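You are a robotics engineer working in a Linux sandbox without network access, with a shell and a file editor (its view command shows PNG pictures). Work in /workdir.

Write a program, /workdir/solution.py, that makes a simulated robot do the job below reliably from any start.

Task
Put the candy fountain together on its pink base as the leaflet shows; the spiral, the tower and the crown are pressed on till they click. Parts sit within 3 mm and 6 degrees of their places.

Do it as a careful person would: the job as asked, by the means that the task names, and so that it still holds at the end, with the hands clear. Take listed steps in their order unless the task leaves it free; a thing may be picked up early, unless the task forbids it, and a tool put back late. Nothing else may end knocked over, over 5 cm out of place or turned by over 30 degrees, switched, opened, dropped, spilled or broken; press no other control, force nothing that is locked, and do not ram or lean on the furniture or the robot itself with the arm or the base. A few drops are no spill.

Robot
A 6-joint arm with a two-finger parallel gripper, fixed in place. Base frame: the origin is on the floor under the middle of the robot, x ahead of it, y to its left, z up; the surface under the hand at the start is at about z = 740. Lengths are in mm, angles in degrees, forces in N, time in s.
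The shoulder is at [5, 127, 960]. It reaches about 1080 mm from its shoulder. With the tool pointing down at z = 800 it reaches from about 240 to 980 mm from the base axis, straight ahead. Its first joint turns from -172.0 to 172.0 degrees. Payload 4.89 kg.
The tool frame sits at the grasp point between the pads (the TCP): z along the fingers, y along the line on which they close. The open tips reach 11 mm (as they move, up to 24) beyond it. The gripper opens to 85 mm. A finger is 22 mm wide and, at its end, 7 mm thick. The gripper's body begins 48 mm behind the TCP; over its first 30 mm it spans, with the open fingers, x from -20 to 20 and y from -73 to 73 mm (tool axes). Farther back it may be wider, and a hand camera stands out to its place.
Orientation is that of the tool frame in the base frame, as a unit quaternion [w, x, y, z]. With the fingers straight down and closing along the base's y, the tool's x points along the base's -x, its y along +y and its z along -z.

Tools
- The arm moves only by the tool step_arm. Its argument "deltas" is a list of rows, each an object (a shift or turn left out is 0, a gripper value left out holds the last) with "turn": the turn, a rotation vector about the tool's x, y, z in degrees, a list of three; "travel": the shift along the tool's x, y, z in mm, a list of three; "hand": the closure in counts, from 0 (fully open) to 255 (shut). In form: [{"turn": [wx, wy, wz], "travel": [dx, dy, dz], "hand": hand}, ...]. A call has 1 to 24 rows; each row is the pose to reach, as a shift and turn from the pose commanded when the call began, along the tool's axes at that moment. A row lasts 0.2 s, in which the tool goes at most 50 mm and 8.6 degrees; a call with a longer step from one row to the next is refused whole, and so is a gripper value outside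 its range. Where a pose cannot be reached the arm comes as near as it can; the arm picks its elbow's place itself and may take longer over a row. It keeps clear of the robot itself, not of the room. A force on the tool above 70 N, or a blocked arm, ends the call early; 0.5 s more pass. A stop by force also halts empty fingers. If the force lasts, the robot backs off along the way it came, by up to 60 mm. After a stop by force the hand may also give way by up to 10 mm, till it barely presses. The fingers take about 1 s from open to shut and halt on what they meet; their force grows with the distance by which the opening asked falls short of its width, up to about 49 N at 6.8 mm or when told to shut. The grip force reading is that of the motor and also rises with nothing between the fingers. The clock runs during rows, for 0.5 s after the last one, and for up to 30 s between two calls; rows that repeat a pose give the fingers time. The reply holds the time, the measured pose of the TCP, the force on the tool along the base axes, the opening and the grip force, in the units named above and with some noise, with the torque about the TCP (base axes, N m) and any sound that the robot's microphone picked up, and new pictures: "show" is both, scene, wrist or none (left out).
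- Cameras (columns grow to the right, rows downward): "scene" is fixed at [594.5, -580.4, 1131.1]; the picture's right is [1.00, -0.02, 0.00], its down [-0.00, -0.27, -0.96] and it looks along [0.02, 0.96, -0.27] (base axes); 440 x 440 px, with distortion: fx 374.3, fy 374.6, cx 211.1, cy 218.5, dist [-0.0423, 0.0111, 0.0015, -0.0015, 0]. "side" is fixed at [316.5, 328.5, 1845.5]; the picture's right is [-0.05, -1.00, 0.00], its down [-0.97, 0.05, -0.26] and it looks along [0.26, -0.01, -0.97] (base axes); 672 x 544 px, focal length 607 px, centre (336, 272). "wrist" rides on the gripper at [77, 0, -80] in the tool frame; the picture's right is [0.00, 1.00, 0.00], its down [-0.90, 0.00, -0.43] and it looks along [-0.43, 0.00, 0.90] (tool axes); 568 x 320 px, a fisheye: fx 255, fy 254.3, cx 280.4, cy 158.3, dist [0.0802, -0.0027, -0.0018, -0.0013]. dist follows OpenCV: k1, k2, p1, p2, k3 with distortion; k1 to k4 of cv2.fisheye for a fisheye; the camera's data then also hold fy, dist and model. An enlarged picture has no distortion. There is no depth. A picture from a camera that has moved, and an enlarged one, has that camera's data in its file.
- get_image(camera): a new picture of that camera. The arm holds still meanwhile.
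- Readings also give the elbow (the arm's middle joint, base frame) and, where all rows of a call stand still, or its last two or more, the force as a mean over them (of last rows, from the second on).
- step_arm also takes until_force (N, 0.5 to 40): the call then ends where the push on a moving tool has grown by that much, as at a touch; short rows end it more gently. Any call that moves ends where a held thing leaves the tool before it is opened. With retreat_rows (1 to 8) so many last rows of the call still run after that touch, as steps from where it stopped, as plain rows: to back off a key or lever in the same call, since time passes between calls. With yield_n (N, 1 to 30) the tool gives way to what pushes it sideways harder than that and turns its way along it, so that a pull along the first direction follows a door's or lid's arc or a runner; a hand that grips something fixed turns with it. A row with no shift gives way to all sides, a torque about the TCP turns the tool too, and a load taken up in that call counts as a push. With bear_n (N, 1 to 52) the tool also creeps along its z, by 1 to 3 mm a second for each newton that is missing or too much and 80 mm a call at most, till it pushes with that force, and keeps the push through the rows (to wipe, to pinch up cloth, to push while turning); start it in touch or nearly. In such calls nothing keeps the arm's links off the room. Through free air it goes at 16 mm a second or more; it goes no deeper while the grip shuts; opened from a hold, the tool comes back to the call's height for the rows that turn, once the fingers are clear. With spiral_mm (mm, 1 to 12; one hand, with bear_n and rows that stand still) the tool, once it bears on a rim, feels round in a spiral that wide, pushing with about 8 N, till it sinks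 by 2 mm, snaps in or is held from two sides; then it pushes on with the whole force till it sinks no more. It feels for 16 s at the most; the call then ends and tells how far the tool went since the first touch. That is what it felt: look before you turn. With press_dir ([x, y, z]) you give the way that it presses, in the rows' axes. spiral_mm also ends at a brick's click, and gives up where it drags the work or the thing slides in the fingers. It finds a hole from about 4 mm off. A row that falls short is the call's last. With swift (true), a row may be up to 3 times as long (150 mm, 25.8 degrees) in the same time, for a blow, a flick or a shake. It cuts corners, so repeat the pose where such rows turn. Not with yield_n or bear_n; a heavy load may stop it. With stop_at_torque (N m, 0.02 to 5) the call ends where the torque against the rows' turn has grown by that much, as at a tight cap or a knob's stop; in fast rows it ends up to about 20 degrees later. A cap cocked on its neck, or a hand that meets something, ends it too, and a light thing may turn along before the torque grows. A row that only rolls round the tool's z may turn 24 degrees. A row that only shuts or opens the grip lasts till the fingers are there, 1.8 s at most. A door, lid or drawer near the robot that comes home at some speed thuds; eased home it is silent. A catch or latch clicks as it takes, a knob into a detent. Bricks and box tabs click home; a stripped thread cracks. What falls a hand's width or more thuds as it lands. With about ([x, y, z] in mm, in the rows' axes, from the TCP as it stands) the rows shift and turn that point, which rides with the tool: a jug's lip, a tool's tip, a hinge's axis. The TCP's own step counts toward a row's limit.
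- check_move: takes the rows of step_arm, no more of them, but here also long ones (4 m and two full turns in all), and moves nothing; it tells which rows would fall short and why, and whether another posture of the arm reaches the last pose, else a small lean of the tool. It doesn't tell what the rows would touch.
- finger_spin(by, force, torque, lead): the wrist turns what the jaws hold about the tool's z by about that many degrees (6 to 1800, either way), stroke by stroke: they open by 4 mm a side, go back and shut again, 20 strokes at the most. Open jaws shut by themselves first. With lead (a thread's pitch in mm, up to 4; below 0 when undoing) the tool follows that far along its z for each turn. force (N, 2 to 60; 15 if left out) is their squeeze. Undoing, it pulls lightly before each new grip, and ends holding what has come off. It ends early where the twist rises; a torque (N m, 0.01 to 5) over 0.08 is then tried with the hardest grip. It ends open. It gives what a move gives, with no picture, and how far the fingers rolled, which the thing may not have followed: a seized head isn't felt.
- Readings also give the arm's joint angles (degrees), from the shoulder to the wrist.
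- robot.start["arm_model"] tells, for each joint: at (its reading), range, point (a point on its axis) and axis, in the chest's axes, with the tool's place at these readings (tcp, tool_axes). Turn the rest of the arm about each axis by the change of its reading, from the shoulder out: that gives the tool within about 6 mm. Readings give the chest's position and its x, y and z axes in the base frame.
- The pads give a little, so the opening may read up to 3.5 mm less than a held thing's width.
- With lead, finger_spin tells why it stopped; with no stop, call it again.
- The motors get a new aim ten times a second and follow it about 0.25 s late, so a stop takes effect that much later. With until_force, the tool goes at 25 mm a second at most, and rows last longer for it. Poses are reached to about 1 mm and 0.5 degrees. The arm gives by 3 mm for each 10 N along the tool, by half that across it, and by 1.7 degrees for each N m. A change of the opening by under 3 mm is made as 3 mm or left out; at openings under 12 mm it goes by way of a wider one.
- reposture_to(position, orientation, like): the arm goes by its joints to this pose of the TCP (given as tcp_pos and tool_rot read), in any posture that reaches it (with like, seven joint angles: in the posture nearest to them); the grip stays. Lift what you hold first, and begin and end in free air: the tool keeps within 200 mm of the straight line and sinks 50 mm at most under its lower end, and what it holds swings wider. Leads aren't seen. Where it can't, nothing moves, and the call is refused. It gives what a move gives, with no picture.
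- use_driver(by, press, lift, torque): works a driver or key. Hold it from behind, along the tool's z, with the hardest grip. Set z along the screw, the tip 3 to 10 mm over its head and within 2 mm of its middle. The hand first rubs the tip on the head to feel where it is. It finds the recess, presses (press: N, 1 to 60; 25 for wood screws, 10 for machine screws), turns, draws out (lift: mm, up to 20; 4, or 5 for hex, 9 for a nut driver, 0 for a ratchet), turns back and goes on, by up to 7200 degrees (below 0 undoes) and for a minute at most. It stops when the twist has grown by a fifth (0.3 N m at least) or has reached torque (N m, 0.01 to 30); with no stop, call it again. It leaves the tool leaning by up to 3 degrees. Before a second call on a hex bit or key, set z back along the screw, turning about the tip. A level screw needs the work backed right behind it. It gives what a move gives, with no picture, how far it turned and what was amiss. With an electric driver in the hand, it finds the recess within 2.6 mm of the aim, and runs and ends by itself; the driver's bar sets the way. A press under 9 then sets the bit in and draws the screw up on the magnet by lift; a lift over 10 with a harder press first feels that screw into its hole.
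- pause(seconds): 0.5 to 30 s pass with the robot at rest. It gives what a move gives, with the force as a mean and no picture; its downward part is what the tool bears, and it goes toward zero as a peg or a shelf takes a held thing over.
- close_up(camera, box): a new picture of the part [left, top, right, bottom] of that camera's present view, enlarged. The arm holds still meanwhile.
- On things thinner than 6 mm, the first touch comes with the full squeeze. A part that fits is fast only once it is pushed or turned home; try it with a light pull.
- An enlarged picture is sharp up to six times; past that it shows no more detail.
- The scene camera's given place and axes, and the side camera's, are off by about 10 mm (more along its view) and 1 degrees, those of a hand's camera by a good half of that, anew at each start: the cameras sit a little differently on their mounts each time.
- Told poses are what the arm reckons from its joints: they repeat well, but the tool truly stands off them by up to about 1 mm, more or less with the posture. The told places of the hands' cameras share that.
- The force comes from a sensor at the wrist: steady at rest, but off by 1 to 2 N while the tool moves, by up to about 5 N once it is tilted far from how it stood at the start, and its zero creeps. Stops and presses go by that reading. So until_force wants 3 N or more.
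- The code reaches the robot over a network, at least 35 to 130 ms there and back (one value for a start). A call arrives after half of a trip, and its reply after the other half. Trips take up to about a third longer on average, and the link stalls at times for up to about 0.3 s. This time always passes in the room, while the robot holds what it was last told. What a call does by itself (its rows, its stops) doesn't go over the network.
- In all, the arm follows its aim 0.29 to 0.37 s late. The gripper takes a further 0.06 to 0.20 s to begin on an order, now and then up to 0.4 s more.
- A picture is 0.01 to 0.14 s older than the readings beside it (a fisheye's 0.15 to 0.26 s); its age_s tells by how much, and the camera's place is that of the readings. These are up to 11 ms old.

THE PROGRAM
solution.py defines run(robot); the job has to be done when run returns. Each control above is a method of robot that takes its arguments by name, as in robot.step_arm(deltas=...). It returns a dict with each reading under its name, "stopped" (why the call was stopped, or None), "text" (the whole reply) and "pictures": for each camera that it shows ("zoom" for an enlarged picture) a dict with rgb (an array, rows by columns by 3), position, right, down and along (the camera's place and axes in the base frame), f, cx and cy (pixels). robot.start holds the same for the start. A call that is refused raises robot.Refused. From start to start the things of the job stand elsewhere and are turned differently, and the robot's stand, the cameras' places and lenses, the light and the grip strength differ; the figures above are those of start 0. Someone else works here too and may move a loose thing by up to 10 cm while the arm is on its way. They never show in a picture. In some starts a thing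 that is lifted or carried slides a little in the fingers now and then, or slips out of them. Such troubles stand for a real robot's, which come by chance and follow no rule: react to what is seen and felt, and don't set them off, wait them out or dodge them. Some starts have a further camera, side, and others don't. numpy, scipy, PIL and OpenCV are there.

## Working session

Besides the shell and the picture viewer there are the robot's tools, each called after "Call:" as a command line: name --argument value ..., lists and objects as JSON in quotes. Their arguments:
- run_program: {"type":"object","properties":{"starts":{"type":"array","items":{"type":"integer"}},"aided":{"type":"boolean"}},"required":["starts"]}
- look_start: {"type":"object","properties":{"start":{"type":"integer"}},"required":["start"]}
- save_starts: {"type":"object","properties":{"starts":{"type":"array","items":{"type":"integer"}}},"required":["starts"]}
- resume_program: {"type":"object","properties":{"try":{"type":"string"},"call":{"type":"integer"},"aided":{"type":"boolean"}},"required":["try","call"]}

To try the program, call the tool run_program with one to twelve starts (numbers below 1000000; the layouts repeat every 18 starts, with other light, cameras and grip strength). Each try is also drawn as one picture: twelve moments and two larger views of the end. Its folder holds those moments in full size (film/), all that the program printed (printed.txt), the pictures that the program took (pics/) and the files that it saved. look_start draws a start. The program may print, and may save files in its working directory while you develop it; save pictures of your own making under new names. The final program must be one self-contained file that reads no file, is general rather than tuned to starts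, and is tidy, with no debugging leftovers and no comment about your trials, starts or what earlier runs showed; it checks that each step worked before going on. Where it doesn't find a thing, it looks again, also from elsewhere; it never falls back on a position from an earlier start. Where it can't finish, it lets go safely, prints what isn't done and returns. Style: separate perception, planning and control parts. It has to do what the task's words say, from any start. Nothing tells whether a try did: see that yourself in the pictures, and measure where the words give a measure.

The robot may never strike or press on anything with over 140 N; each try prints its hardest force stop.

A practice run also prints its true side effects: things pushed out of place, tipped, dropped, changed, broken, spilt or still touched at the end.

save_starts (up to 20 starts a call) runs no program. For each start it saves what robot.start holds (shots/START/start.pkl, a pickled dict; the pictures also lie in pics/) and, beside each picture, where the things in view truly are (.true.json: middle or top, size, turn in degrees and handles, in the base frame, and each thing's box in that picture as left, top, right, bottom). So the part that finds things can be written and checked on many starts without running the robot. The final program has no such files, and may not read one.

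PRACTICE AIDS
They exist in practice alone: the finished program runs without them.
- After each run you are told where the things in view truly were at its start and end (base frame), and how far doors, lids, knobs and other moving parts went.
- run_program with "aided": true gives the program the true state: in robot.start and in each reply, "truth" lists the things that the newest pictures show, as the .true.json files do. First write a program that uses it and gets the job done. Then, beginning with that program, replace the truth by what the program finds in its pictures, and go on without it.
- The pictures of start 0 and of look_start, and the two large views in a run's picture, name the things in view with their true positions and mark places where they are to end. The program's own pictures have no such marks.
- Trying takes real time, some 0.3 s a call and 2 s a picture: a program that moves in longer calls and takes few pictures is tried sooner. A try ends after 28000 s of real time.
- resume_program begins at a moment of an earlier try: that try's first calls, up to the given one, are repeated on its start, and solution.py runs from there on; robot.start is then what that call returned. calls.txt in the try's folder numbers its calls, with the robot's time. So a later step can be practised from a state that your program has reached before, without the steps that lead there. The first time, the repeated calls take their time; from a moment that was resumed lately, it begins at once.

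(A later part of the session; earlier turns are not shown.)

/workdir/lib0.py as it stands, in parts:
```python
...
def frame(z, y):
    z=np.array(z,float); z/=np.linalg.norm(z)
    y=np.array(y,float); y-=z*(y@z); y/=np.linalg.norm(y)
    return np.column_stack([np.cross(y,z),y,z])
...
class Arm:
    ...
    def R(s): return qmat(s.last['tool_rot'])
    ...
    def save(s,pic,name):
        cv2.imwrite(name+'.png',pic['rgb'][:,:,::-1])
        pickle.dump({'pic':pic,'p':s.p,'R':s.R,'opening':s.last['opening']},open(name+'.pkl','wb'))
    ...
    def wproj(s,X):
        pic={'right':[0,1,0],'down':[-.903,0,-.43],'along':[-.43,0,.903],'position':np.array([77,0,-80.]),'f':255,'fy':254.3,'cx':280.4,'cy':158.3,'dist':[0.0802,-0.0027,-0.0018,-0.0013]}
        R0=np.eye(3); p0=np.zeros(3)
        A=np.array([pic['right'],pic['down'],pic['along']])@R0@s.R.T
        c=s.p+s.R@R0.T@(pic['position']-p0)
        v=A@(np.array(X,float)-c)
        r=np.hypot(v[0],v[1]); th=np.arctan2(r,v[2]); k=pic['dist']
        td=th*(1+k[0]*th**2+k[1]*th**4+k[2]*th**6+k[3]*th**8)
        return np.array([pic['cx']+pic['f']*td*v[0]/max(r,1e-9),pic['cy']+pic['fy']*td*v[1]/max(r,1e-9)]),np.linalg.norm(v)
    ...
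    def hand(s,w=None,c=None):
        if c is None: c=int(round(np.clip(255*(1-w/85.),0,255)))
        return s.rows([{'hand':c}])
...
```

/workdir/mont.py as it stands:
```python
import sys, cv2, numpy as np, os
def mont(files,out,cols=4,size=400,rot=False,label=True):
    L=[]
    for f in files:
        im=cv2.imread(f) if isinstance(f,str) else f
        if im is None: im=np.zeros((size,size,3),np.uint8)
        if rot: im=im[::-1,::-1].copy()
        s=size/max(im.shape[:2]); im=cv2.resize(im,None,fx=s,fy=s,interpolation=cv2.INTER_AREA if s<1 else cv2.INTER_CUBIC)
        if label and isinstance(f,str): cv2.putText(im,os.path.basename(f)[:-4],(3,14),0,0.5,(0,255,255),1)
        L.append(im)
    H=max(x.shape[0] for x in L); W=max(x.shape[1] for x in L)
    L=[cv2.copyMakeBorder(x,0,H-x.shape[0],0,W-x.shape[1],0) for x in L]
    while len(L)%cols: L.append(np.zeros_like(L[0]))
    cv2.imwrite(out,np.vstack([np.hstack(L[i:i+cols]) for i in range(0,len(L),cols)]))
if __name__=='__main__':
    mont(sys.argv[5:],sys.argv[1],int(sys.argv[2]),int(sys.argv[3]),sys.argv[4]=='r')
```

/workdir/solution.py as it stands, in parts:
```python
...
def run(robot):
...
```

Call:
resume_program --try "011_start0" --call 166 --aided true

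```text
start 0: the program ran to its end; ended at 414 s after 144 calls; force stops 0; side effects: none; picture: runs/013_start0/film.png
truly, at the start (base frame, mm): fountain base middle [583.0, 382.0, 787.0], turned -45.0 degrees; fountain basin middle [480.0, 559.0, 758.0], turned 36.0 degrees; spindle seal middle [411.0, 379.0, 744.0], turned 42.0 degrees; large tier middle [745.0, 261.0, 756.0], turned -36.0 degrees; medium tier middle [672.0, 109.0, 754.0], turned -77.0 degrees; small tier middle [840.0, 120.0, 753.0], turned 133.0 degrees; spiral guide middle [853.0, 309.0, 748.0], turned -9.0 degrees; spiral feeder middle [278.0, 519.0, 808.0], turned -27.0 degrees; fountain tower middle [445.0, 789.0, 765.0], turned 75.0 degrees; fountain crown middle [936.0, 165.0, 756.0], turned -4.0 degrees; drying peg middle [278.0, 519.0, 753.0], turned -27.0 degrees
truly, at the end (base frame, mm): fountain base middle [583.0, 382.0, 787.0], turned -45.0 degrees; fountain basin middle [585.0, 385.0, 810.0], turned 36.0 degrees; large tier middle [688.0, 232.0, 756.0], turned -36.0 degrees; medium tier middle [586.0, 384.0, 869.0], turned -51.0 degrees; small tier middle [585.0, 385.0, 894.0], turned 159.0 degrees; spiral guide middle [741.0, 312.0, 748.0], turned 30.0 degrees; spiral feeder middle [586.0, 385.0, 873.0], turned -29.0 degrees; fountain tower middle [585.0, 385.0, 859.0], turned -96.0 degrees; fountain crown middle [587.0, 383.0, 928.0], turned 34.0 degrees; leaflet middle [745.0, 662.0, 873.0], turned -42.0 degrees; drying peg middle [278.0, 519.0, 753.0], turned -27.0 degrees
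 down 372.6 [935.6, 165.2, 780.2] F [-0.1, 1.0, 0.5] T [-0.15, -0.03, 0.01] o 70.0 0.0 | []
crown shut 374.7 [935.7, 165.2, 780.5] F [0.2, 0.8, 0.0] T [-0.13, 0.03, 0.0] o 53.0 46.8 | ['mean force: [0.17, 0.95, 0.08]']
crown lift 377.2 [935.4, 164.5, 804.8] F [0.2, 0.5, -1.2] T [-0.08, 0.02, -0.02] o 53.0 47.3 | []
   truth fountain crown ([936.0, 164.0, 780.0], 0, -4.0, [764.0, 796.0])
in 387.9 [586.4, 383.9, 955.3] F [0.2, -0.2, 0.9] T [0.03, -0.04, 0.01] o 52.7 46.1 | ['stopped in row 12: F']
   truth fountain crown ([586.0, 384.0, 933.0], 4, 33.0, [915.0, 951.0])
push 389.5 [586.6, 383.8, 955.1] F [-0.2, -0.3, 4.6] T [-0.04, -0.07, 0.0] o 52.7 46.8 | ['mean force: [-0.23, -0.31, 4.46]']
push 391.0 [587.0, 383.9, 954.3] F [-0.4, -0.2, 7.4] T [-0.06, -0.05, 0.01] o 52.7 46.5 | ['mean force: [-0.45, -0.17, 7.45]']
push 392.4 [586.6, 383.9, 954.1] F [0.5, -0.2, 10.3] T [-0.06, -0.09, 0.01] o 52.7 47.1 | ['mean force: [0.67, -0.35, 10.4]']
push 393.9 [587.1, 384.0, 953.8] F [-1.4, -0.8, 14.5] T [0.01, -0.06, 0.01] o 52.7 46.7 | ['mean force: [-1.48, -0.74, 14.51]']
push 395.4 [586.8, 384.3, 953.7] F [-0.1, -0.9, 16.9] T [-0.03, -0.06, 0.01] o 52.7 46.3 | ['mean force: [-0.28, -0.86, 16.77]']
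push 396.9 [587.6, 383.4, 952.0] F [1.5, -2.5, 17.8] T [-0.11, -0.16, 0.01] o 52.4 45.6 | ['mean force: [0.79, -1.8, 18.71]']
push 398.4 [588.6, 381.8, 949.9] F [3.5, -6.4, 17.1] T [-0.25, -0.32, 0.01] o 51.7 41.1 | ['mean force: [3.51, -6.27, 16.93]']
push 399.8 [589.1, 381.7, 947.7] F [4.5, -7.3, 18.3] T [-0.41, -0.29, 0.02] o 51.3 40.2 | ['mean force: [4.78, -7.45, 18.15]']
push 401.3 [589.3, 381.9, 946.3] F [4.3, -7.3, 17.9] T [-0.39, -0.35, 0.03] o 51.3 40.0 | ['mean force: [4.24, -7.43, 18.06]']
push 402.8 [589.4, 381.6, 943.4] F [4.8, -4.9, 17.4] T [-0.42, -0.35, 0.03] o 51.3 39.4 | ['mean force: [4.85, -5.17, 17.43]']
push 404.3 [589.7, 381.9, 942.7] F [4.3, -6.3, 20.4] T [-0.41, -0.26, 0.04] o 51.3 39.7 | ['mean force: [4.11, -6.41, 20.25]']
push 405.7 [589.2, 382.2, 942.0] F [4.1, -4.3, 23.0] T [-0.31, -0.17, 0.03] o 51.7 41.4 | ['mean force: [4.01, -4.34, 23.03]']
push 407.2 [589.0, 382.7, 937.5] F [4.2, -4.8, 17.5] T [-0.16, -0.18, 0.03] o 51.7 42.1 | ['mean force: [3.91, -4.49, 19.15]']
push 408.7 [589.0, 382.7, 937.4] F [3.9, -5.8, 21.9] T [-0.19, -0.15, 0.05] o 51.7 42.3 | ['mean force: [3.88, -5.92, 21.67]']
   truth fountain crown ([587.0, 384.0, 929.0], 10, 34.0, [908.0, 949.0])
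   truth fountain crown ([587.0, 383.0, 928.0], 10, 34.0, [908.0, 949.0])
```

```bash
cd /workdir; d=runs/$(ls runs | tail -1); grep -v "^push\| lift \| down " $d/printed.txt | cut -c1-150 | head -36; tail -1 $d/calls.txt; cd $d;  python3 ../../mont.py ../../view/b.png 4 400 n ttop.png sc_large.png sc_mediu.png sc_small.png sc_guide.png sc_crown.png final.png tall.png large_over.png small_over.png guide_over.png crown_over.png 2>&1 | head -2
```

```text
begin 217.0 [585.8, 385.6, 1070.6] F [-0.2, 0.4, -1.1] T [-0.06, -0.02, 0.0] o 31.6 49.2 | ['taken']
   truth fountain tower ([586.0, 385.0, 1004.0], 0, -96.0, [940.0, 1068.0])
tower in 226.2 [585.9, 385.3, 926.7] F [-0.4, 0.2, 1.1] T [-0.03, -0.12, 0.01] o 31.6 48.8 | ['stopped in row 14: F']
   truth fountain tower ([586.0, 385.0, 859.0], 0, -97.0, [795.0, 923.0])
large shut 251.7 [745.0, 261.8, 784.9] F [0.1, -0.1, 0.7] T [0.0, 0.01, 0.03] o 0.0 29.2 | ['mean force: [0.1, 0.17, 0.65]']
   truth large tier ([688.0, 232.0, 756.0], 0, -36.0, [740.0, 772.0])
in 262.0 [586.4, 385.0, 953.4] F [-0.1, 0.3, 1.3] T [-0.03, -0.04, 0.02] o 0.0 39.2 | ['stopped in row 9: F']
   truth large tier ([688.0, 232.0, 756.0], 0, -36.0, [740.0, 772.0])
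   truth large tier ([688.0, 232.0, 756.0], 0, -36.0, [740.0, 772.0])
mediu shut 279.0 [672.5, 108.7, 782.4] F [-0.4, 0.0, 0.3] T [0.01, -0.04, 0.01] o 44.9 47.5 | ['mean force: [-0.08, 0.0, 0.24]']
   truth medium tier ([672.0, 108.0, 779.0], 0, -77.0, [765.0, 794.0])
in 292.0 [586.1, 384.3, 911.7] F [-0.6, 0.0, -0.4] T [0.01, -0.1, 0.03] o 44.9 47.3 | []
in 294.2 [586.3, 384.4, 896.8] F [-0.6, 0.3, 0.5] T [-0.04, -0.08, 0.03] o 44.9 47.4 | ['stopped in row 8: F']
   truth medium tier ([587.0, 384.0, 869.0], 0, -52.0, [854.0, 883.0])
   truth medium tier ([587.0, 384.0, 869.0], 0, -52.0, [854.0, 883.0])
small shut 309.8 [839.7, 119.9, 780.6] F [-0.1, 0.8, 0.4] T [-0.09, -0.01, 0.01] o 39.1 49.0 | ['mean force: [-0.26, 0.84, 0.26]']
   truth small tier ([840.0, 120.0, 778.0], 0, 133.0, [765.0, 791.0])
in 323.5 [586.1, 384.5, 920.7] F [-0.5, 0.3, 0.6] T [-0.03, -0.09, 0.0] o 39.1 48.7 | ['stopped in row 17: F']
   truth small tier ([587.0, 384.0, 894.0], 0, 153.0, [881.0, 908.0])
   truth small tier ([587.0, 384.0, 894.0], 0, 153.0, [881.0, 907.0])
guide shut 338.4 [853.3, 309.0, 771.4] F [0.2, 0.4, 0.8] T [-0.06, 0.02, 0.0] o 32.0 48.8 | ['mean force: [0.23, 0.43, 0.6]']
   truth spiral guide ([853.0, 308.0, 773.0], 0, -9.0, [765.0, 781.0])
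in 353.4 [611.7, 377.0, 940.2] F [1.0, 0.6, 1.2] T [-0.08, 0.06, 0.0] o 0.0 36.4 | ['stopped in row 12: F']
   truth spiral guide ([741.0, 312.0, 748.0], 0, 30.0, [740.0, 756.0])
bear 355.9 [613.3, 376.4, 925.5] F [2.5, -2.5, 4.5] T [0.0, 0.01, 0.02] o 0.0 36.4 | ['mean force: [2.41, -0.97, 3.98]']
   truth spiral guide ([741.0, 312.0, 748.0], 0, 30.0, [740.0, 756.0])
   truth spiral guide ([741.0, 312.0, 748.0], 0, 30.0, [740.0, 756.0])
crown shut 374.7 [935.7, 165.2, 780.5] F [0.2, 0.8, 0.0] T [-0.13, 0.03, 0.0] o 53.0 46.8 | ['mean force: [0.17, 0.95, 0.08]']
   truth fountain crown ([936.0, 164.0, 780.0], 0, -4.0, [764.0, 796.0])
in 387.9 [586.4, 383.9, 955.3] F [0.2, -0.2, 0.9] T [0.03, -0.04, 0.01] o 52.7 46.1 | ['stopped in row 12: F']
   truth fountain crown ([586.0, 384.0, 933.0], 4, 33.0, [915.0, 951.0])
   truth fountain crown ([587.0, 384.0, 929.0], 10, 34.0, [908.0, 949.0])
   truth fountain crown ([587.0, 383.0, 928.0], 10, 34.0, [908.0, 949.0])
310 414.4 s close_up
```

View /workdir/view/b.png

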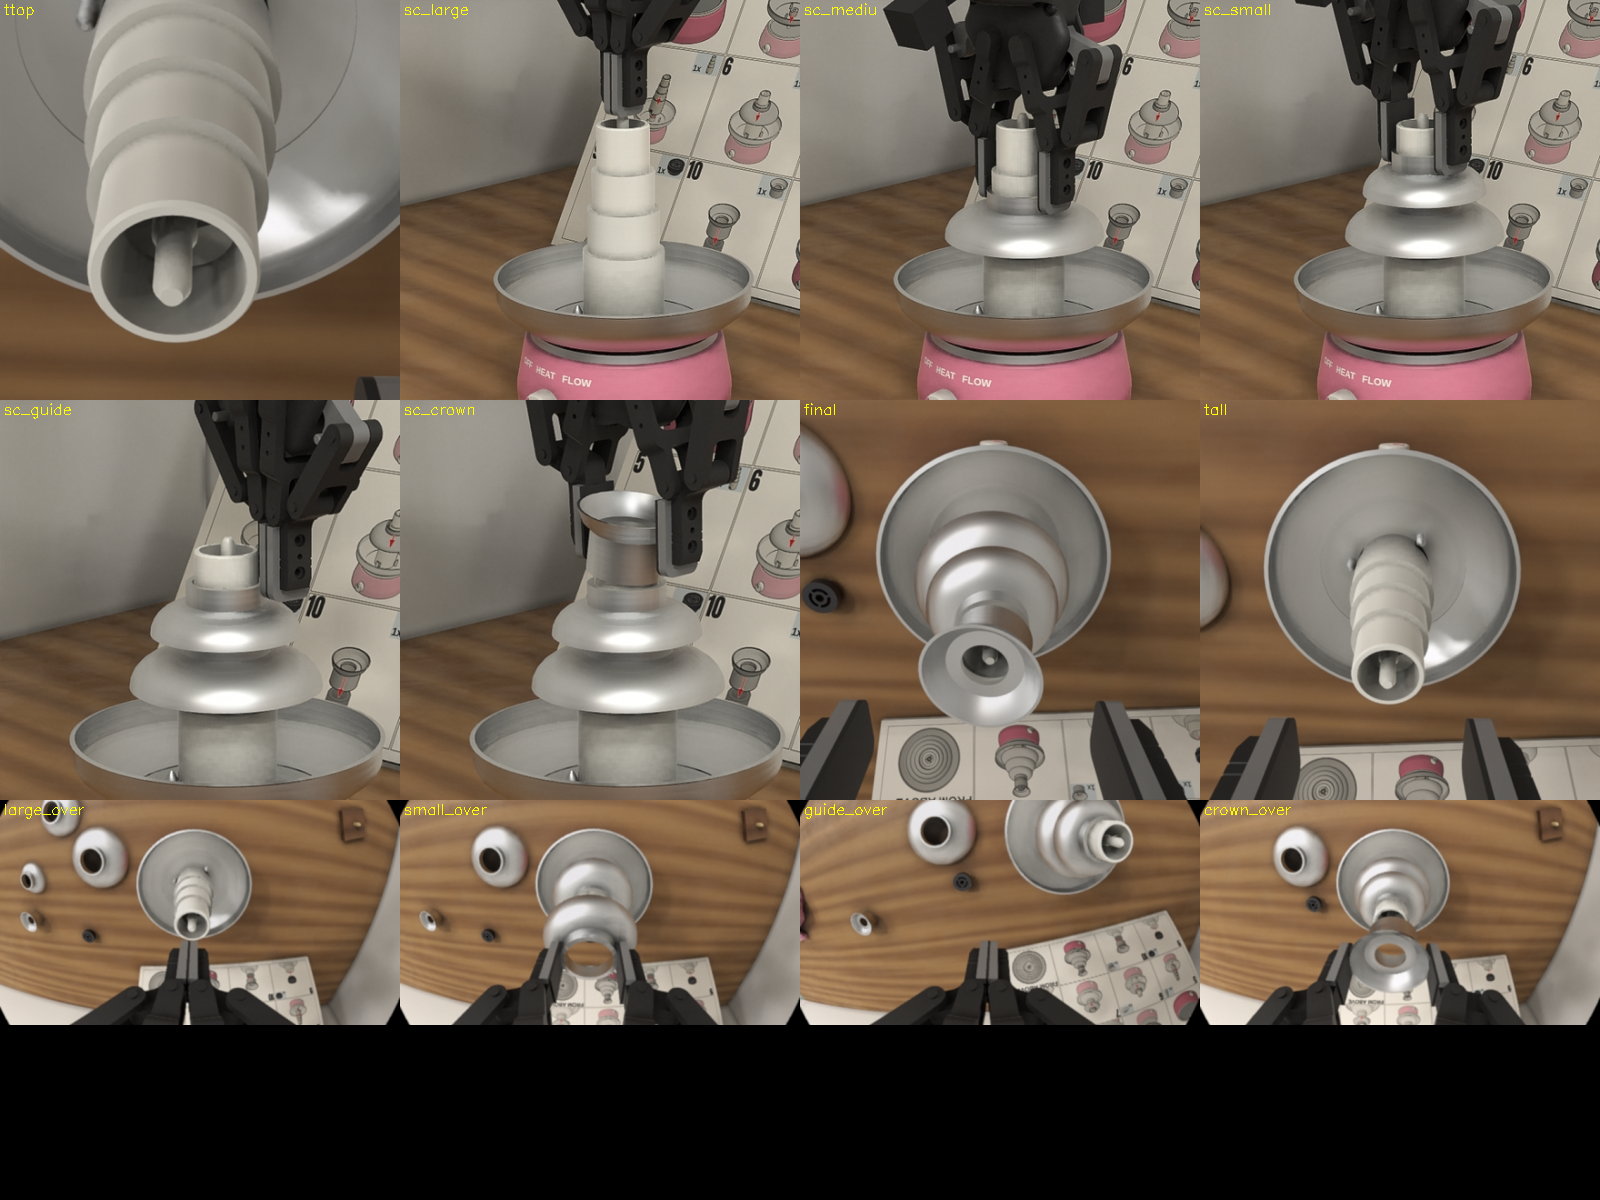

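```bash
cd /workdir
sed -n '/^.*step_arm/p' runs/013_start0/calls.txt | sed -n '150,185p' | tr '\n' ';' | cut -c1-900
```

```text
199 262.0 s step_arm;202 264.0 s step_arm;203 266.7 s step_arm;205 268.2 s step_arm;206 269.3 s step_arm;207 271.6 s step_arm;208 272.4 s step_arm;209 274.1 s step_arm;210 275.0 s step_arm;211 276.9 s step_arm;212 279.0 s step_arm;213 281.5 s step_arm;216 283.3 s step_arm;217 287.0 s step_arm;218 287.9 s step_arm;220 292.0 s step_arm;221 294.2 s step_arm;224 295.8 s step_arm;225 298.3 s step_arm;227 299.5 s step_arm;228 300.3 s step_arm;229 303.0 s step_arm;230 303.9 s step_arm;231 305.6 s step_arm;232 306.4 s step_arm;233 308.3 s step_arm;234 309.8 s step_arm;235 312.3 s step_arm;238 314.1 s step_arm;239 318.6 s step_arm;240 319.5 s step_arm;242 323.5 s step_arm;245 324.8 s step_arm;246 327.5 s step_arm;248 328.4 s step_arm;249 329.3 s step_arm;
```

```bash
mkdir -p /workdir/src; cd /workdir; cat > src/a_head.py <<'EOF'
"""Puts the candy fountain together on its pink base.

The file has five sections: the parts' shapes, perception (hand camera only), planning, control
and the job itself.  Lengths are in mm, forces in N; angles are in degrees where not said otherwise.
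"""
import itertools
from collections import namedtuple

import cv2
import numpy as np
from scipy import ndimage
from scipy.spatial.transform import Rotation

UP = np.array([0.0, 0.0, 1.0])
EAST, NORTH = np.eye(3)[:2]


def unit(v):
    v = np.asarray(v, float)
    return v / np.maximum(np.linalg.norm(v, axis=-1, keepdims=True), 1e-12)


def turn(axis, degrees):
    """The rotation matrix for a turn about an axis."""
    return Rotation.from_rotvec(unit(axis) * np.radians(degrees)).as_matrix()


def heading(degrees):
    return np.array([np.cos(np.radians(degrees)), np.sin(np.radians(degrees)), 0.0])


def azimuth(v):
    return float(np.degrees(np.arctan2(v[1], v[0])))


def angle_between(a, b):
    return float(np.degrees(np.arccos(np.clip(unit(a) @ unit(b), -1.0, 1.0))))


def swing(a, b):
    """The smallest rotation that takes direction a to direction b."""
    normal = np.cross(a, b)
    return turn(normal if np.linalg.norm(normal) > 1e-9 else across(a)[0], angle_between(a, b))


def across(axis):
    """Two unit vectors square to an axis and to each other; the first is level."""
    first = unit(np.cross(UP, axis)) if abs(axis[2]) < 0.9999 else EAST
    first = unit(first - axis * (first @ axis))
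    return first, np.cross(axis, first)


def level_distance(a, b):
    return float(np.hypot(a[0] - b[0], a[1] - b[1]))


class Frame(namedtuple("Frame", "p R")):
    """A pose of the tool: its place and the matrix of its axes."""

    def points(self, local):
        return local @ self.R.T + self.p

    def local(self, points):
        return (points - self.p) @ self.R

    def shifted(self, shift):
        return Frame(self.p + shift, self.R)

    def backed(self, distance):
        return self.shifted(-distance * self.R[:, 2])


class Pose(namedtuple("Pose", "foot axis")):
    """A pose of a round part: the middle of its underside and the direction to its top."""

    def at(self, height):
        return self.foot + height * self.axis

    def shifted(self, shift):
        return Pose(self.foot + shift, self.axis)

    def turned(self, rotation, pivot):
        return Pose(pivot + rotation @ (self.foot - pivot), rotation @ self.axis)

    def within(self, frame):
        return Pose(frame.local(self.foot), self.axis @ frame.R)

    def carried_by(self, frame):
        return Pose(frame.points(self.foot), frame.R @ self.axis)

    @property
    def tilt(self):
        return angle_between(self.axis, UP)
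EOF
cat > src/b_parts.py <<'EOF'


# ======================================================================================
# The parts
# ======================================================================================

class Shape:
    """A round part.

    section: its wall as (radius, height) corners, counter-clockwise.
    rings:   the circles (radius, height) that show as edges in a picture.
    flanks:  the stretches of wall whose outline shows as an edge.
    """

    def __init__(self, name, colour, section, rings, flanks=()):
        self.name, self.colour = name, colour
        self.section = np.array(section, float)
        self.rings = np.array(rings, float)
        self.flanks = np.array(flanks, float).reshape(-1, 2, 2)
        self.radius, self.height = self.section.max(axis=0)


def tier_shape(name, radius, bore, height):
    """A dome under a short collar."""
    neck, shoulder = bore + 3.0, height - 8.0
    sweep = np.radians([0, 20, 40, 60, 90])
    dome = np.column_stack([neck + (radius - neck) * np.cos(sweep), shoulder * np.sin(sweep)])
    section = [*dome, (neck, height), (bore, height), (bore, shoulder - 1.0), *(dome[-2::-1] - [1.5, 0.0])]
    return Shape(name, "metal", section, [(bore, height), (neck, height), (radius, 0.0)])


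BASE = Shape("base", "pink",
             [(0, 0), (60, 0), (67, 12), (66, 25), (61, 51), (60, 52), (60, 57), (56, 57), (54, 52),
              (4, 52), (4, 92), (2.7, 95), (0, 95)],
             [(60, 57), (56, 57), (54, 52), (60, 52)],
             [[(67, 12), (66, 25)], [(66, 25), (61, 51)], [(4, 52), (4, 92)]])
BASIN = Shape("basin", "metal",
              [(4.8, 0), (50, 0), (50, 5), (70, 16), (78, 26), (78, 36), (76, 36), (76, 27), (68, 17),
               (45, 3), (10, 3), (10, 15.5), (4.8, 15.5)],
              [(78, 36), (76, 36), (4.8, 15.5)])
SEAL = Shape("seal", "red",
             [(4.2, 0), (10, 0), (10, 9), (5.5, 9), (4.2, 7.7)],
             [(10, 9), (10, 0), (5.5, 9)], [[(10, 0), (10, 9)]])
SPIRAL = Shape("spiral", "white",
               [(0, 0), (7, 0), (7, 20), (4, 20), (4, 108), (2, 112), (0, 112)],
               [(7, 0)], [[(7, 0), (7, 20)], [(4, 20), (4, 108)], [(4, 108), (2, 112)]])
TOWER = Shape("tower", "white",
              [(16, 0), (25, 0), (25, 56), (22, 56), (22, 80), (19, 80), (19, 104), (16, 104), (16, 128),
               (14, 128), (14, 2)],
              [(25, 0), (25, 56), (22, 80), (19, 104), (16, 128), (14, 128)],
              [[(25, 0), (25, 56)], [(22, 56), (22, 80)], [(19, 80), (19, 104)], [(16, 104), (16, 128)]])
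LARGE = tier_shape("large tier", 60.5, 23.0, 32.0)
MEDIUM = tier_shape("medium tier", 49.5, 20.0, 29.0)
SMALL = tier_shape("small tier", 38.5, 17.0, 26.0)
GUIDE = Shape("guide", "black",
              [(4, 0), (11, 0), (13, 2), (13, 7), (16, 7), (16, 16), (4, 16)],
              [(16, 16), (16, 7)], [[(16, 7), (16, 16)]])
CROWN = Shape("crown", "metal",
              [(17, 0), (19.5, 0), (19.5, 20), (27, 31), (27, 32), (25.5, 32), (18.5, 22), (11, 22),
               (11, 20), (17, 20)],
              [(27, 32), (25.5, 32), (11, 22), (18.5, 22)])
EOF
cat > src/c_vision.py <<'EOF'


# ======================================================================================
# Perception: pictures, and fitting a part's edges to them
# ======================================================================================

class View:
    """One picture of the hand camera.  mount is the error of its told pose: a turn (rad) and a shift."""

    def __init__(self, picture, mount, tool=None, opening=0.0):
        self.picture, self.tool, self.opening = picture, tool, opening
        self.rgb = np.asarray(picture["rgb"], np.float32)
        self.tone = cv2.GaussianBlur(np.log(self.rgb + 20.0), (0, 0), 0.8)
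        self.remount(mount)

    def remount(self, mount):
        picture = self.picture
        told = Rotation.from_matrix(np.column_stack([picture[k] for k in ("right", "down", "along")]))
        self.R = (told * Rotation.from_rotvec(mount[:3])).as_matrix()
        self.eye = np.asarray(picture["position"], float) + told.apply(mount[3:])

    def project(self, points):
        return pixels((points - self.eye) @ self.R, self.picture) - 0.5

    def grain(self, point):
        """The width of a pixel at a point."""
        return float(np.linalg.norm(point - self.eye)) / self.picture["f"]

    def shows(self, points, border=3.0):
        """Which points fall in the picture and are not behind the robot's own hand."""
        uv = self.project(points)
        rows, columns = self.rgb.shape[:2]
        seen = (uv > border).all(axis=-1) & (uv < [columns - 1 - border, rows - 1 - border]).all(axis=-1)
        if self.tool is not None:
            seen[seen] = ~behind_hand(self.tool.local(points[seen]), self.tool.local(self.eye), self.opening)
        return seen

    def read(self, layer, points):
        """A layer of the picture at points in space."""
        uv = self.project(points).astype(np.float32)
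        grid = uv.reshape(-1, uv.shape[-2], 2)
        found = cv2.remap(layer, grid, None, cv2.INTER_LINEAR, borderMode=cv2.BORDER_REPLICATE)
        return found.reshape(uv.shape[:-1] + layer.shape[2:])


def pixels(rays, lens):
    """Where rays, given in a camera's axes, meet its picture."""
    side, depth = rays[..., :2], rays[..., 2:]
    if lens.get("model") == "fisheye":
        off_axis = np.maximum(np.linalg.norm(side, axis=-1, keepdims=True), 1e-9)
        angle = np.minimum(np.arctan2(off_axis, depth), 1.5)
        flat = side / off_axis * angle * np.polyval([*lens["dist"][3::-1], 1.0], angle ** 2)
    else:
        flat = side / np.maximum(depth, 1.0)
    return flat * [lens["f"], lens.get("fy", lens["f"])] + [lens["cx"], lens["cy"]]


def behind_hand(points, eye, opening):
    """Which points, in the tool's frame, the fingers and their links hide from the eye."""
    hidden = np.zeros(len(points), bool)
    rays = points - eye
    rays[np.abs(rays) < 1e-9] = 1e-9
    for low, high in finger_boxes(opening):
        first, second = (low - 1.0 - eye) / rays, (high + 1.0 - eye) / rays
        enter, leave = np.minimum(first, second).max(axis=1), np.maximum(first, second).min(axis=1)
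        hidden |= (enter < leave) & (enter < 1.0) & (leave > 0.0)
    return hidden


def behind_part(points, eye, shape, pose):
    """Which points a round part hides from the eye."""
    start, rays = points - pose.foot, unit(eye - points)
    height, climb = (start @ pose.axis)[:, None], (rays @ pose.axis)[:, None]
    climb = np.where(np.abs(climb) < 1e-6, 1e-6, climb)
    start, rays = start - height * pose.axis, rays - climb * pose.axis
    a, b, c = ((u * v).sum(axis=1, keepdims=True) for u, v in ((rays, rays), (start, rays), (start, start)))
    (r1, h1), (r2, h2) = shape.section.T, np.roll(shape.section, -1, axis=0).T
    flat = np.abs(h2 - h1) < 1e-6
    reach = (h1[flat] - height) / climb
    radius = np.sqrt(np.maximum(a * reach ** 2 + 2 * b * reach + c, 0.0))
    hidden = ((reach > 0.8) & ((radius - r1[flat]) * (radius - r2[flat]) < 0)).any(axis=1)
    r1, h1, r2, h2 = r1[~flat], h1[~flat], r2[~flat], h2[~flat]
    slope = (r2 - r1) / (h2 - h1)
    wall, growth = r1 + slope * (height - h1), slope * climb
    a, b, c = a - growth ** 2, b - wall * growth, c - wall ** 2
    a = np.where(np.abs(a) < 1e-9, 1e-9, a)
    square = b * b - a * c
    for sign in (-1.0, 1.0):
        reach = (-b + sign * np.sqrt(np.maximum(square, 0.0))) / a
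        met = height + reach * climb
        hidden |= ((square > 0) & (reach > 0.8) & ((met - h1) * (met - h2) < 0)).any(axis=1)
    return hidden


def edges_of(shape, pose, eye):
    """Points on the edges that a part would show to an eye, with the edges' directions."""
    toward = eye - pose.foot
    eye_height = toward @ pose.axis
    toward = toward - eye_height * pose.axis
    eye_radius = max(np.linalg.norm(toward), 1e-6)
    first = toward / eye_radius if eye_radius > 1e-3 else across(pose.axis)[0]
    second = np.cross(pose.axis, first)
    points, directions = [], []
    for radius, height in shape.rings:
        angles = np.linspace(0, 2 * np.pi, int(np.clip(2.2 * radius, 24, 72)), endpoint=False)[:, None]
        points.append(pose.at(height) + radius * (np.cos(angles) * first + np.sin(angles) * second))
        directions.append(np.cos(angles) * second - np.sin(angles) * first)
    for (r1, h1), (r2, h2) in shape.flanks:
        cosine = (r1 + (r2 - r1) / (h2 - h1) * (eye_height - h1)) / eye_radius
        if abs(cosine) < 0.97:
            count = int(max(3, abs(h2 - h1) / 2.5))
            shares = (np.arange(count)[:, None] + 0.5) / count
            for sign in (-1.0, 1.0):
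                out = cosine * first + sign * np.sqrt(1 - cosine ** 2) * second
                run = (r2 - r1) * out + (h2 - h1) * pose.axis
                points.append(pose.at(h1) + r1 * out + shares * run)
                directions.append(np.tile(unit(run), (count, 1)))
    return np.vstack(points), np.vstack(directions)


def visible_edges(view, shape, pose, others=()):
    """The edge points that a view can show, the edges' directions and the directions across them."""
    points, directions = edges_of(shape, pose, view.eye)
    seen = view.shows(points)
    for other, other_pose in [(shape, pose), *others]:
        if seen.any():
            seen[seen] = ~behind_part(points[seen], view.eye, other, other_pose)
    points, directions = points[seen], directions[seen]
    normals = np.cross(directions, unit(points - view.eye))
    keep = np.linalg.norm(normals, axis=1) > 0.15
    return points[keep], directions[keep], unit(normals[keep])


def edge_offsets(view, points, directions, normals, reach):
    """How far across each expected edge the nearest real one lies, and how sure that is (0 to 1)."""
    grain = view.grain(points.mean(axis=0))
    reach = max(reach, 1.5 * grain)
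    step = max(0.7 * grain, reach / 20.0)
    count = int(np.ceil(reach / step)) + 3
    offsets = step * np.arange(-count, count + 1)
    line = points[:, None] + offsets[:, None] * normals[:, None]
    tone = sum(view.read(view.tone, line + side * grain * directions[:, None]) for side in (-2, 0, 2)) / 3
    slope = np.linalg.norm(tone[:, 3:] + tone[:, 2:-1] - tone[:, 1:-2] - tone[:, :-3], axis=2) / 2
    before, here, after = slope[:, :-2], slope[:, 1:-1], slope[:, 2:]
    middles = offsets[2:-3] + step / 2
    places = middles + 0.5 * step * np.clip((after - before) / np.maximum(2 * here - before - after, 1e-6), -1, 1)
    sure = np.where((here >= before) & (here > after), here ** 2 / (here ** 2 + EDGE_CONTRAST ** 2), 0.0)
    best = (sure * np.exp(-2.0 * (places / reach) ** 2)).argmax(axis=1)
    rows = np.arange(len(points))
    return places[rows, best], sure[rows, best]


EDGE_CONTRAST = 0.07
EOF
cat >> src/b_parts.py <<'EOF'


def tip_reach(opening):
    """How far the fingertips reach beyond the TCP at an opening."""
    return float(np.interp(opening, [15, 21, 31, 41, 52.4, 68.3, 85.3], [24.5, 24.3, 23.8, 22.8, 20.8, 17.1, 11.2]))


def finger_boxes(opening):
    """The fingers and their links as boxes (lowest and highest corner) in the tool's frame."""
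    gap, tip = opening / 2.0, tip_reach(opening)
    right = [((-11, gap, tip - 38), (11, gap + 7.5, tip)),
             ((-8, gap + 7, tip - 38), (8, gap + 13, tip - 3)),
             ((-14, gap, tip - 50), (14, gap + 20, tip - 36)),
             ((-20, min(gap, 13), tip - 60), (20, gap + 31, tip - 42)),
             ((-20, 0, -78), (20, 60 + 0.15 * opening, -48))]
    boxes = [(np.array(low, float), np.array(high, float)) for low, high in right]
    mirror = np.array([1.0, -1.0, 1.0])
    return boxes + [(np.minimum(low * mirror, high * mirror), np.maximum(low * mirror, high * mirror))
                    for low, high in boxes]
EOF
cat > dev.py <<'EOF'
import glob, pickle, json, os
from mont import mont
for _f in sorted(glob.glob('/workdir/src/*.py')): exec(compile(open(_f).read(), _f, 'exec'))
def oldview(f, mount=np.zeros(6), hand=True):
    d=pickle.load(open(f,'rb'))
    return View(d['pic'],mount,Frame(d['p'],d['R']) if hand else None,d['opening'])
def overlay(view, items, scale=1, text=None, others=()):
    im=view.rgb[:,:,::-1].astype(np.uint8).copy()
    if scale!=1: im=cv2.resize(im,None,fx=scale,fy=scale,interpolation=cv2.INTER_CUBIC)
    for shape,pose in items:
        P,D,N=visible_edges(view,shape,pose,[o for o in [*items,*others] if o[0] is not shape])
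        if not len(P): continue
        for u in (view.project(P)+0.5)*scale-0.5: cv2.circle(im,(int(u[0]*16),int(u[1]*16)),14,(0,255,0),-1,cv2.LINE_AA,4)
    if text: cv2.putText(im,text,(3,im.shape[0]-8),0,0.6,(0,255,255),2)
    return im
EOF
cat > t1.py <<'EOF'
from dev import *
S={'base':(BASE,[585.8,384.8,740]),'basin':(BASIN,[480,559,740]),'seal':(SEAL,[411,379,740]),'large':(LARGE,[745,261,740]),'medium':(MEDIUM,[672,109,740]),'small':(SMALL,[840,120,740]),'guide':(GUIDE,[853,309,740]),'crown':(CROWN,[936,165,740]),'feeder':(SPIRAL,[278,519,752])}
poses={k:Pose(np.array(v[1],float),UP) for k,v in S.items()}
S['tower']=(TOWER,None); a=heading(75); poses['tower']=Pose(np.array([445,789,765.])-64*a,a)
views=[(k,oldview(f'runs/003_start0/{k}_{s}.pkl')) for k in S for s in('top','obl')]
mount=np.zeros(6)
for it,reach in enumerate([14,12,10,8,6,5,4,3,3,2,2,1.5,1,1,.7,.7]):
    A=[];b=[];W=[]
    for k,v in views:
        if k in('feeder','tower','guide','seal') and it<7: continue
        v.remount(mount)
        P,D,N=visible_edges(v,S[k][0],poses[k]); o,w=edge_offsets(v,P,D,N,reach)
        J=np.hstack([-np.cross(P-v.eye,N)@v.R,-N@v.R]); A.append(J);b.append(o);W.append(w/(1+(2*o/reach)**2))
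    A=np.vstack(A);b=np.hstack(b);W=np.hstack(W)
    d=np.linalg.solve((A.T*W)@A+np.diag([1e4]*3+[.1]*3),(A.T*W)@b); mount+=d
    print(reach,np.round(np.degrees(mount[:3]),2),np.round(mount[3:],2),np.sqrt((W*b*b).sum()/W.sum()).round(2))
np.save('mount0.npy',mount)
for k,v in views: v.remount(mount)
mont([overlay(v,[(S[k][0],poses[k])]) for k,v in views],'view/b.png',5,390)
EOF
python3 t1.py | tail -4
```

```text
1 [-0.03  0.33 -0.25] [ 4.83 -1.48 -3.24] 0.42
1 [-0.04  0.38 -0.24] [ 4.6  -1.53 -3.34] 0.42
0.7 [-0.09  0.41 -0.22] [ 4.48 -1.73 -3.43] 0.34
0.7 [-0.12  0.43 -0.21] [ 4.39 -1.87 -3.5 ] 0.33
```

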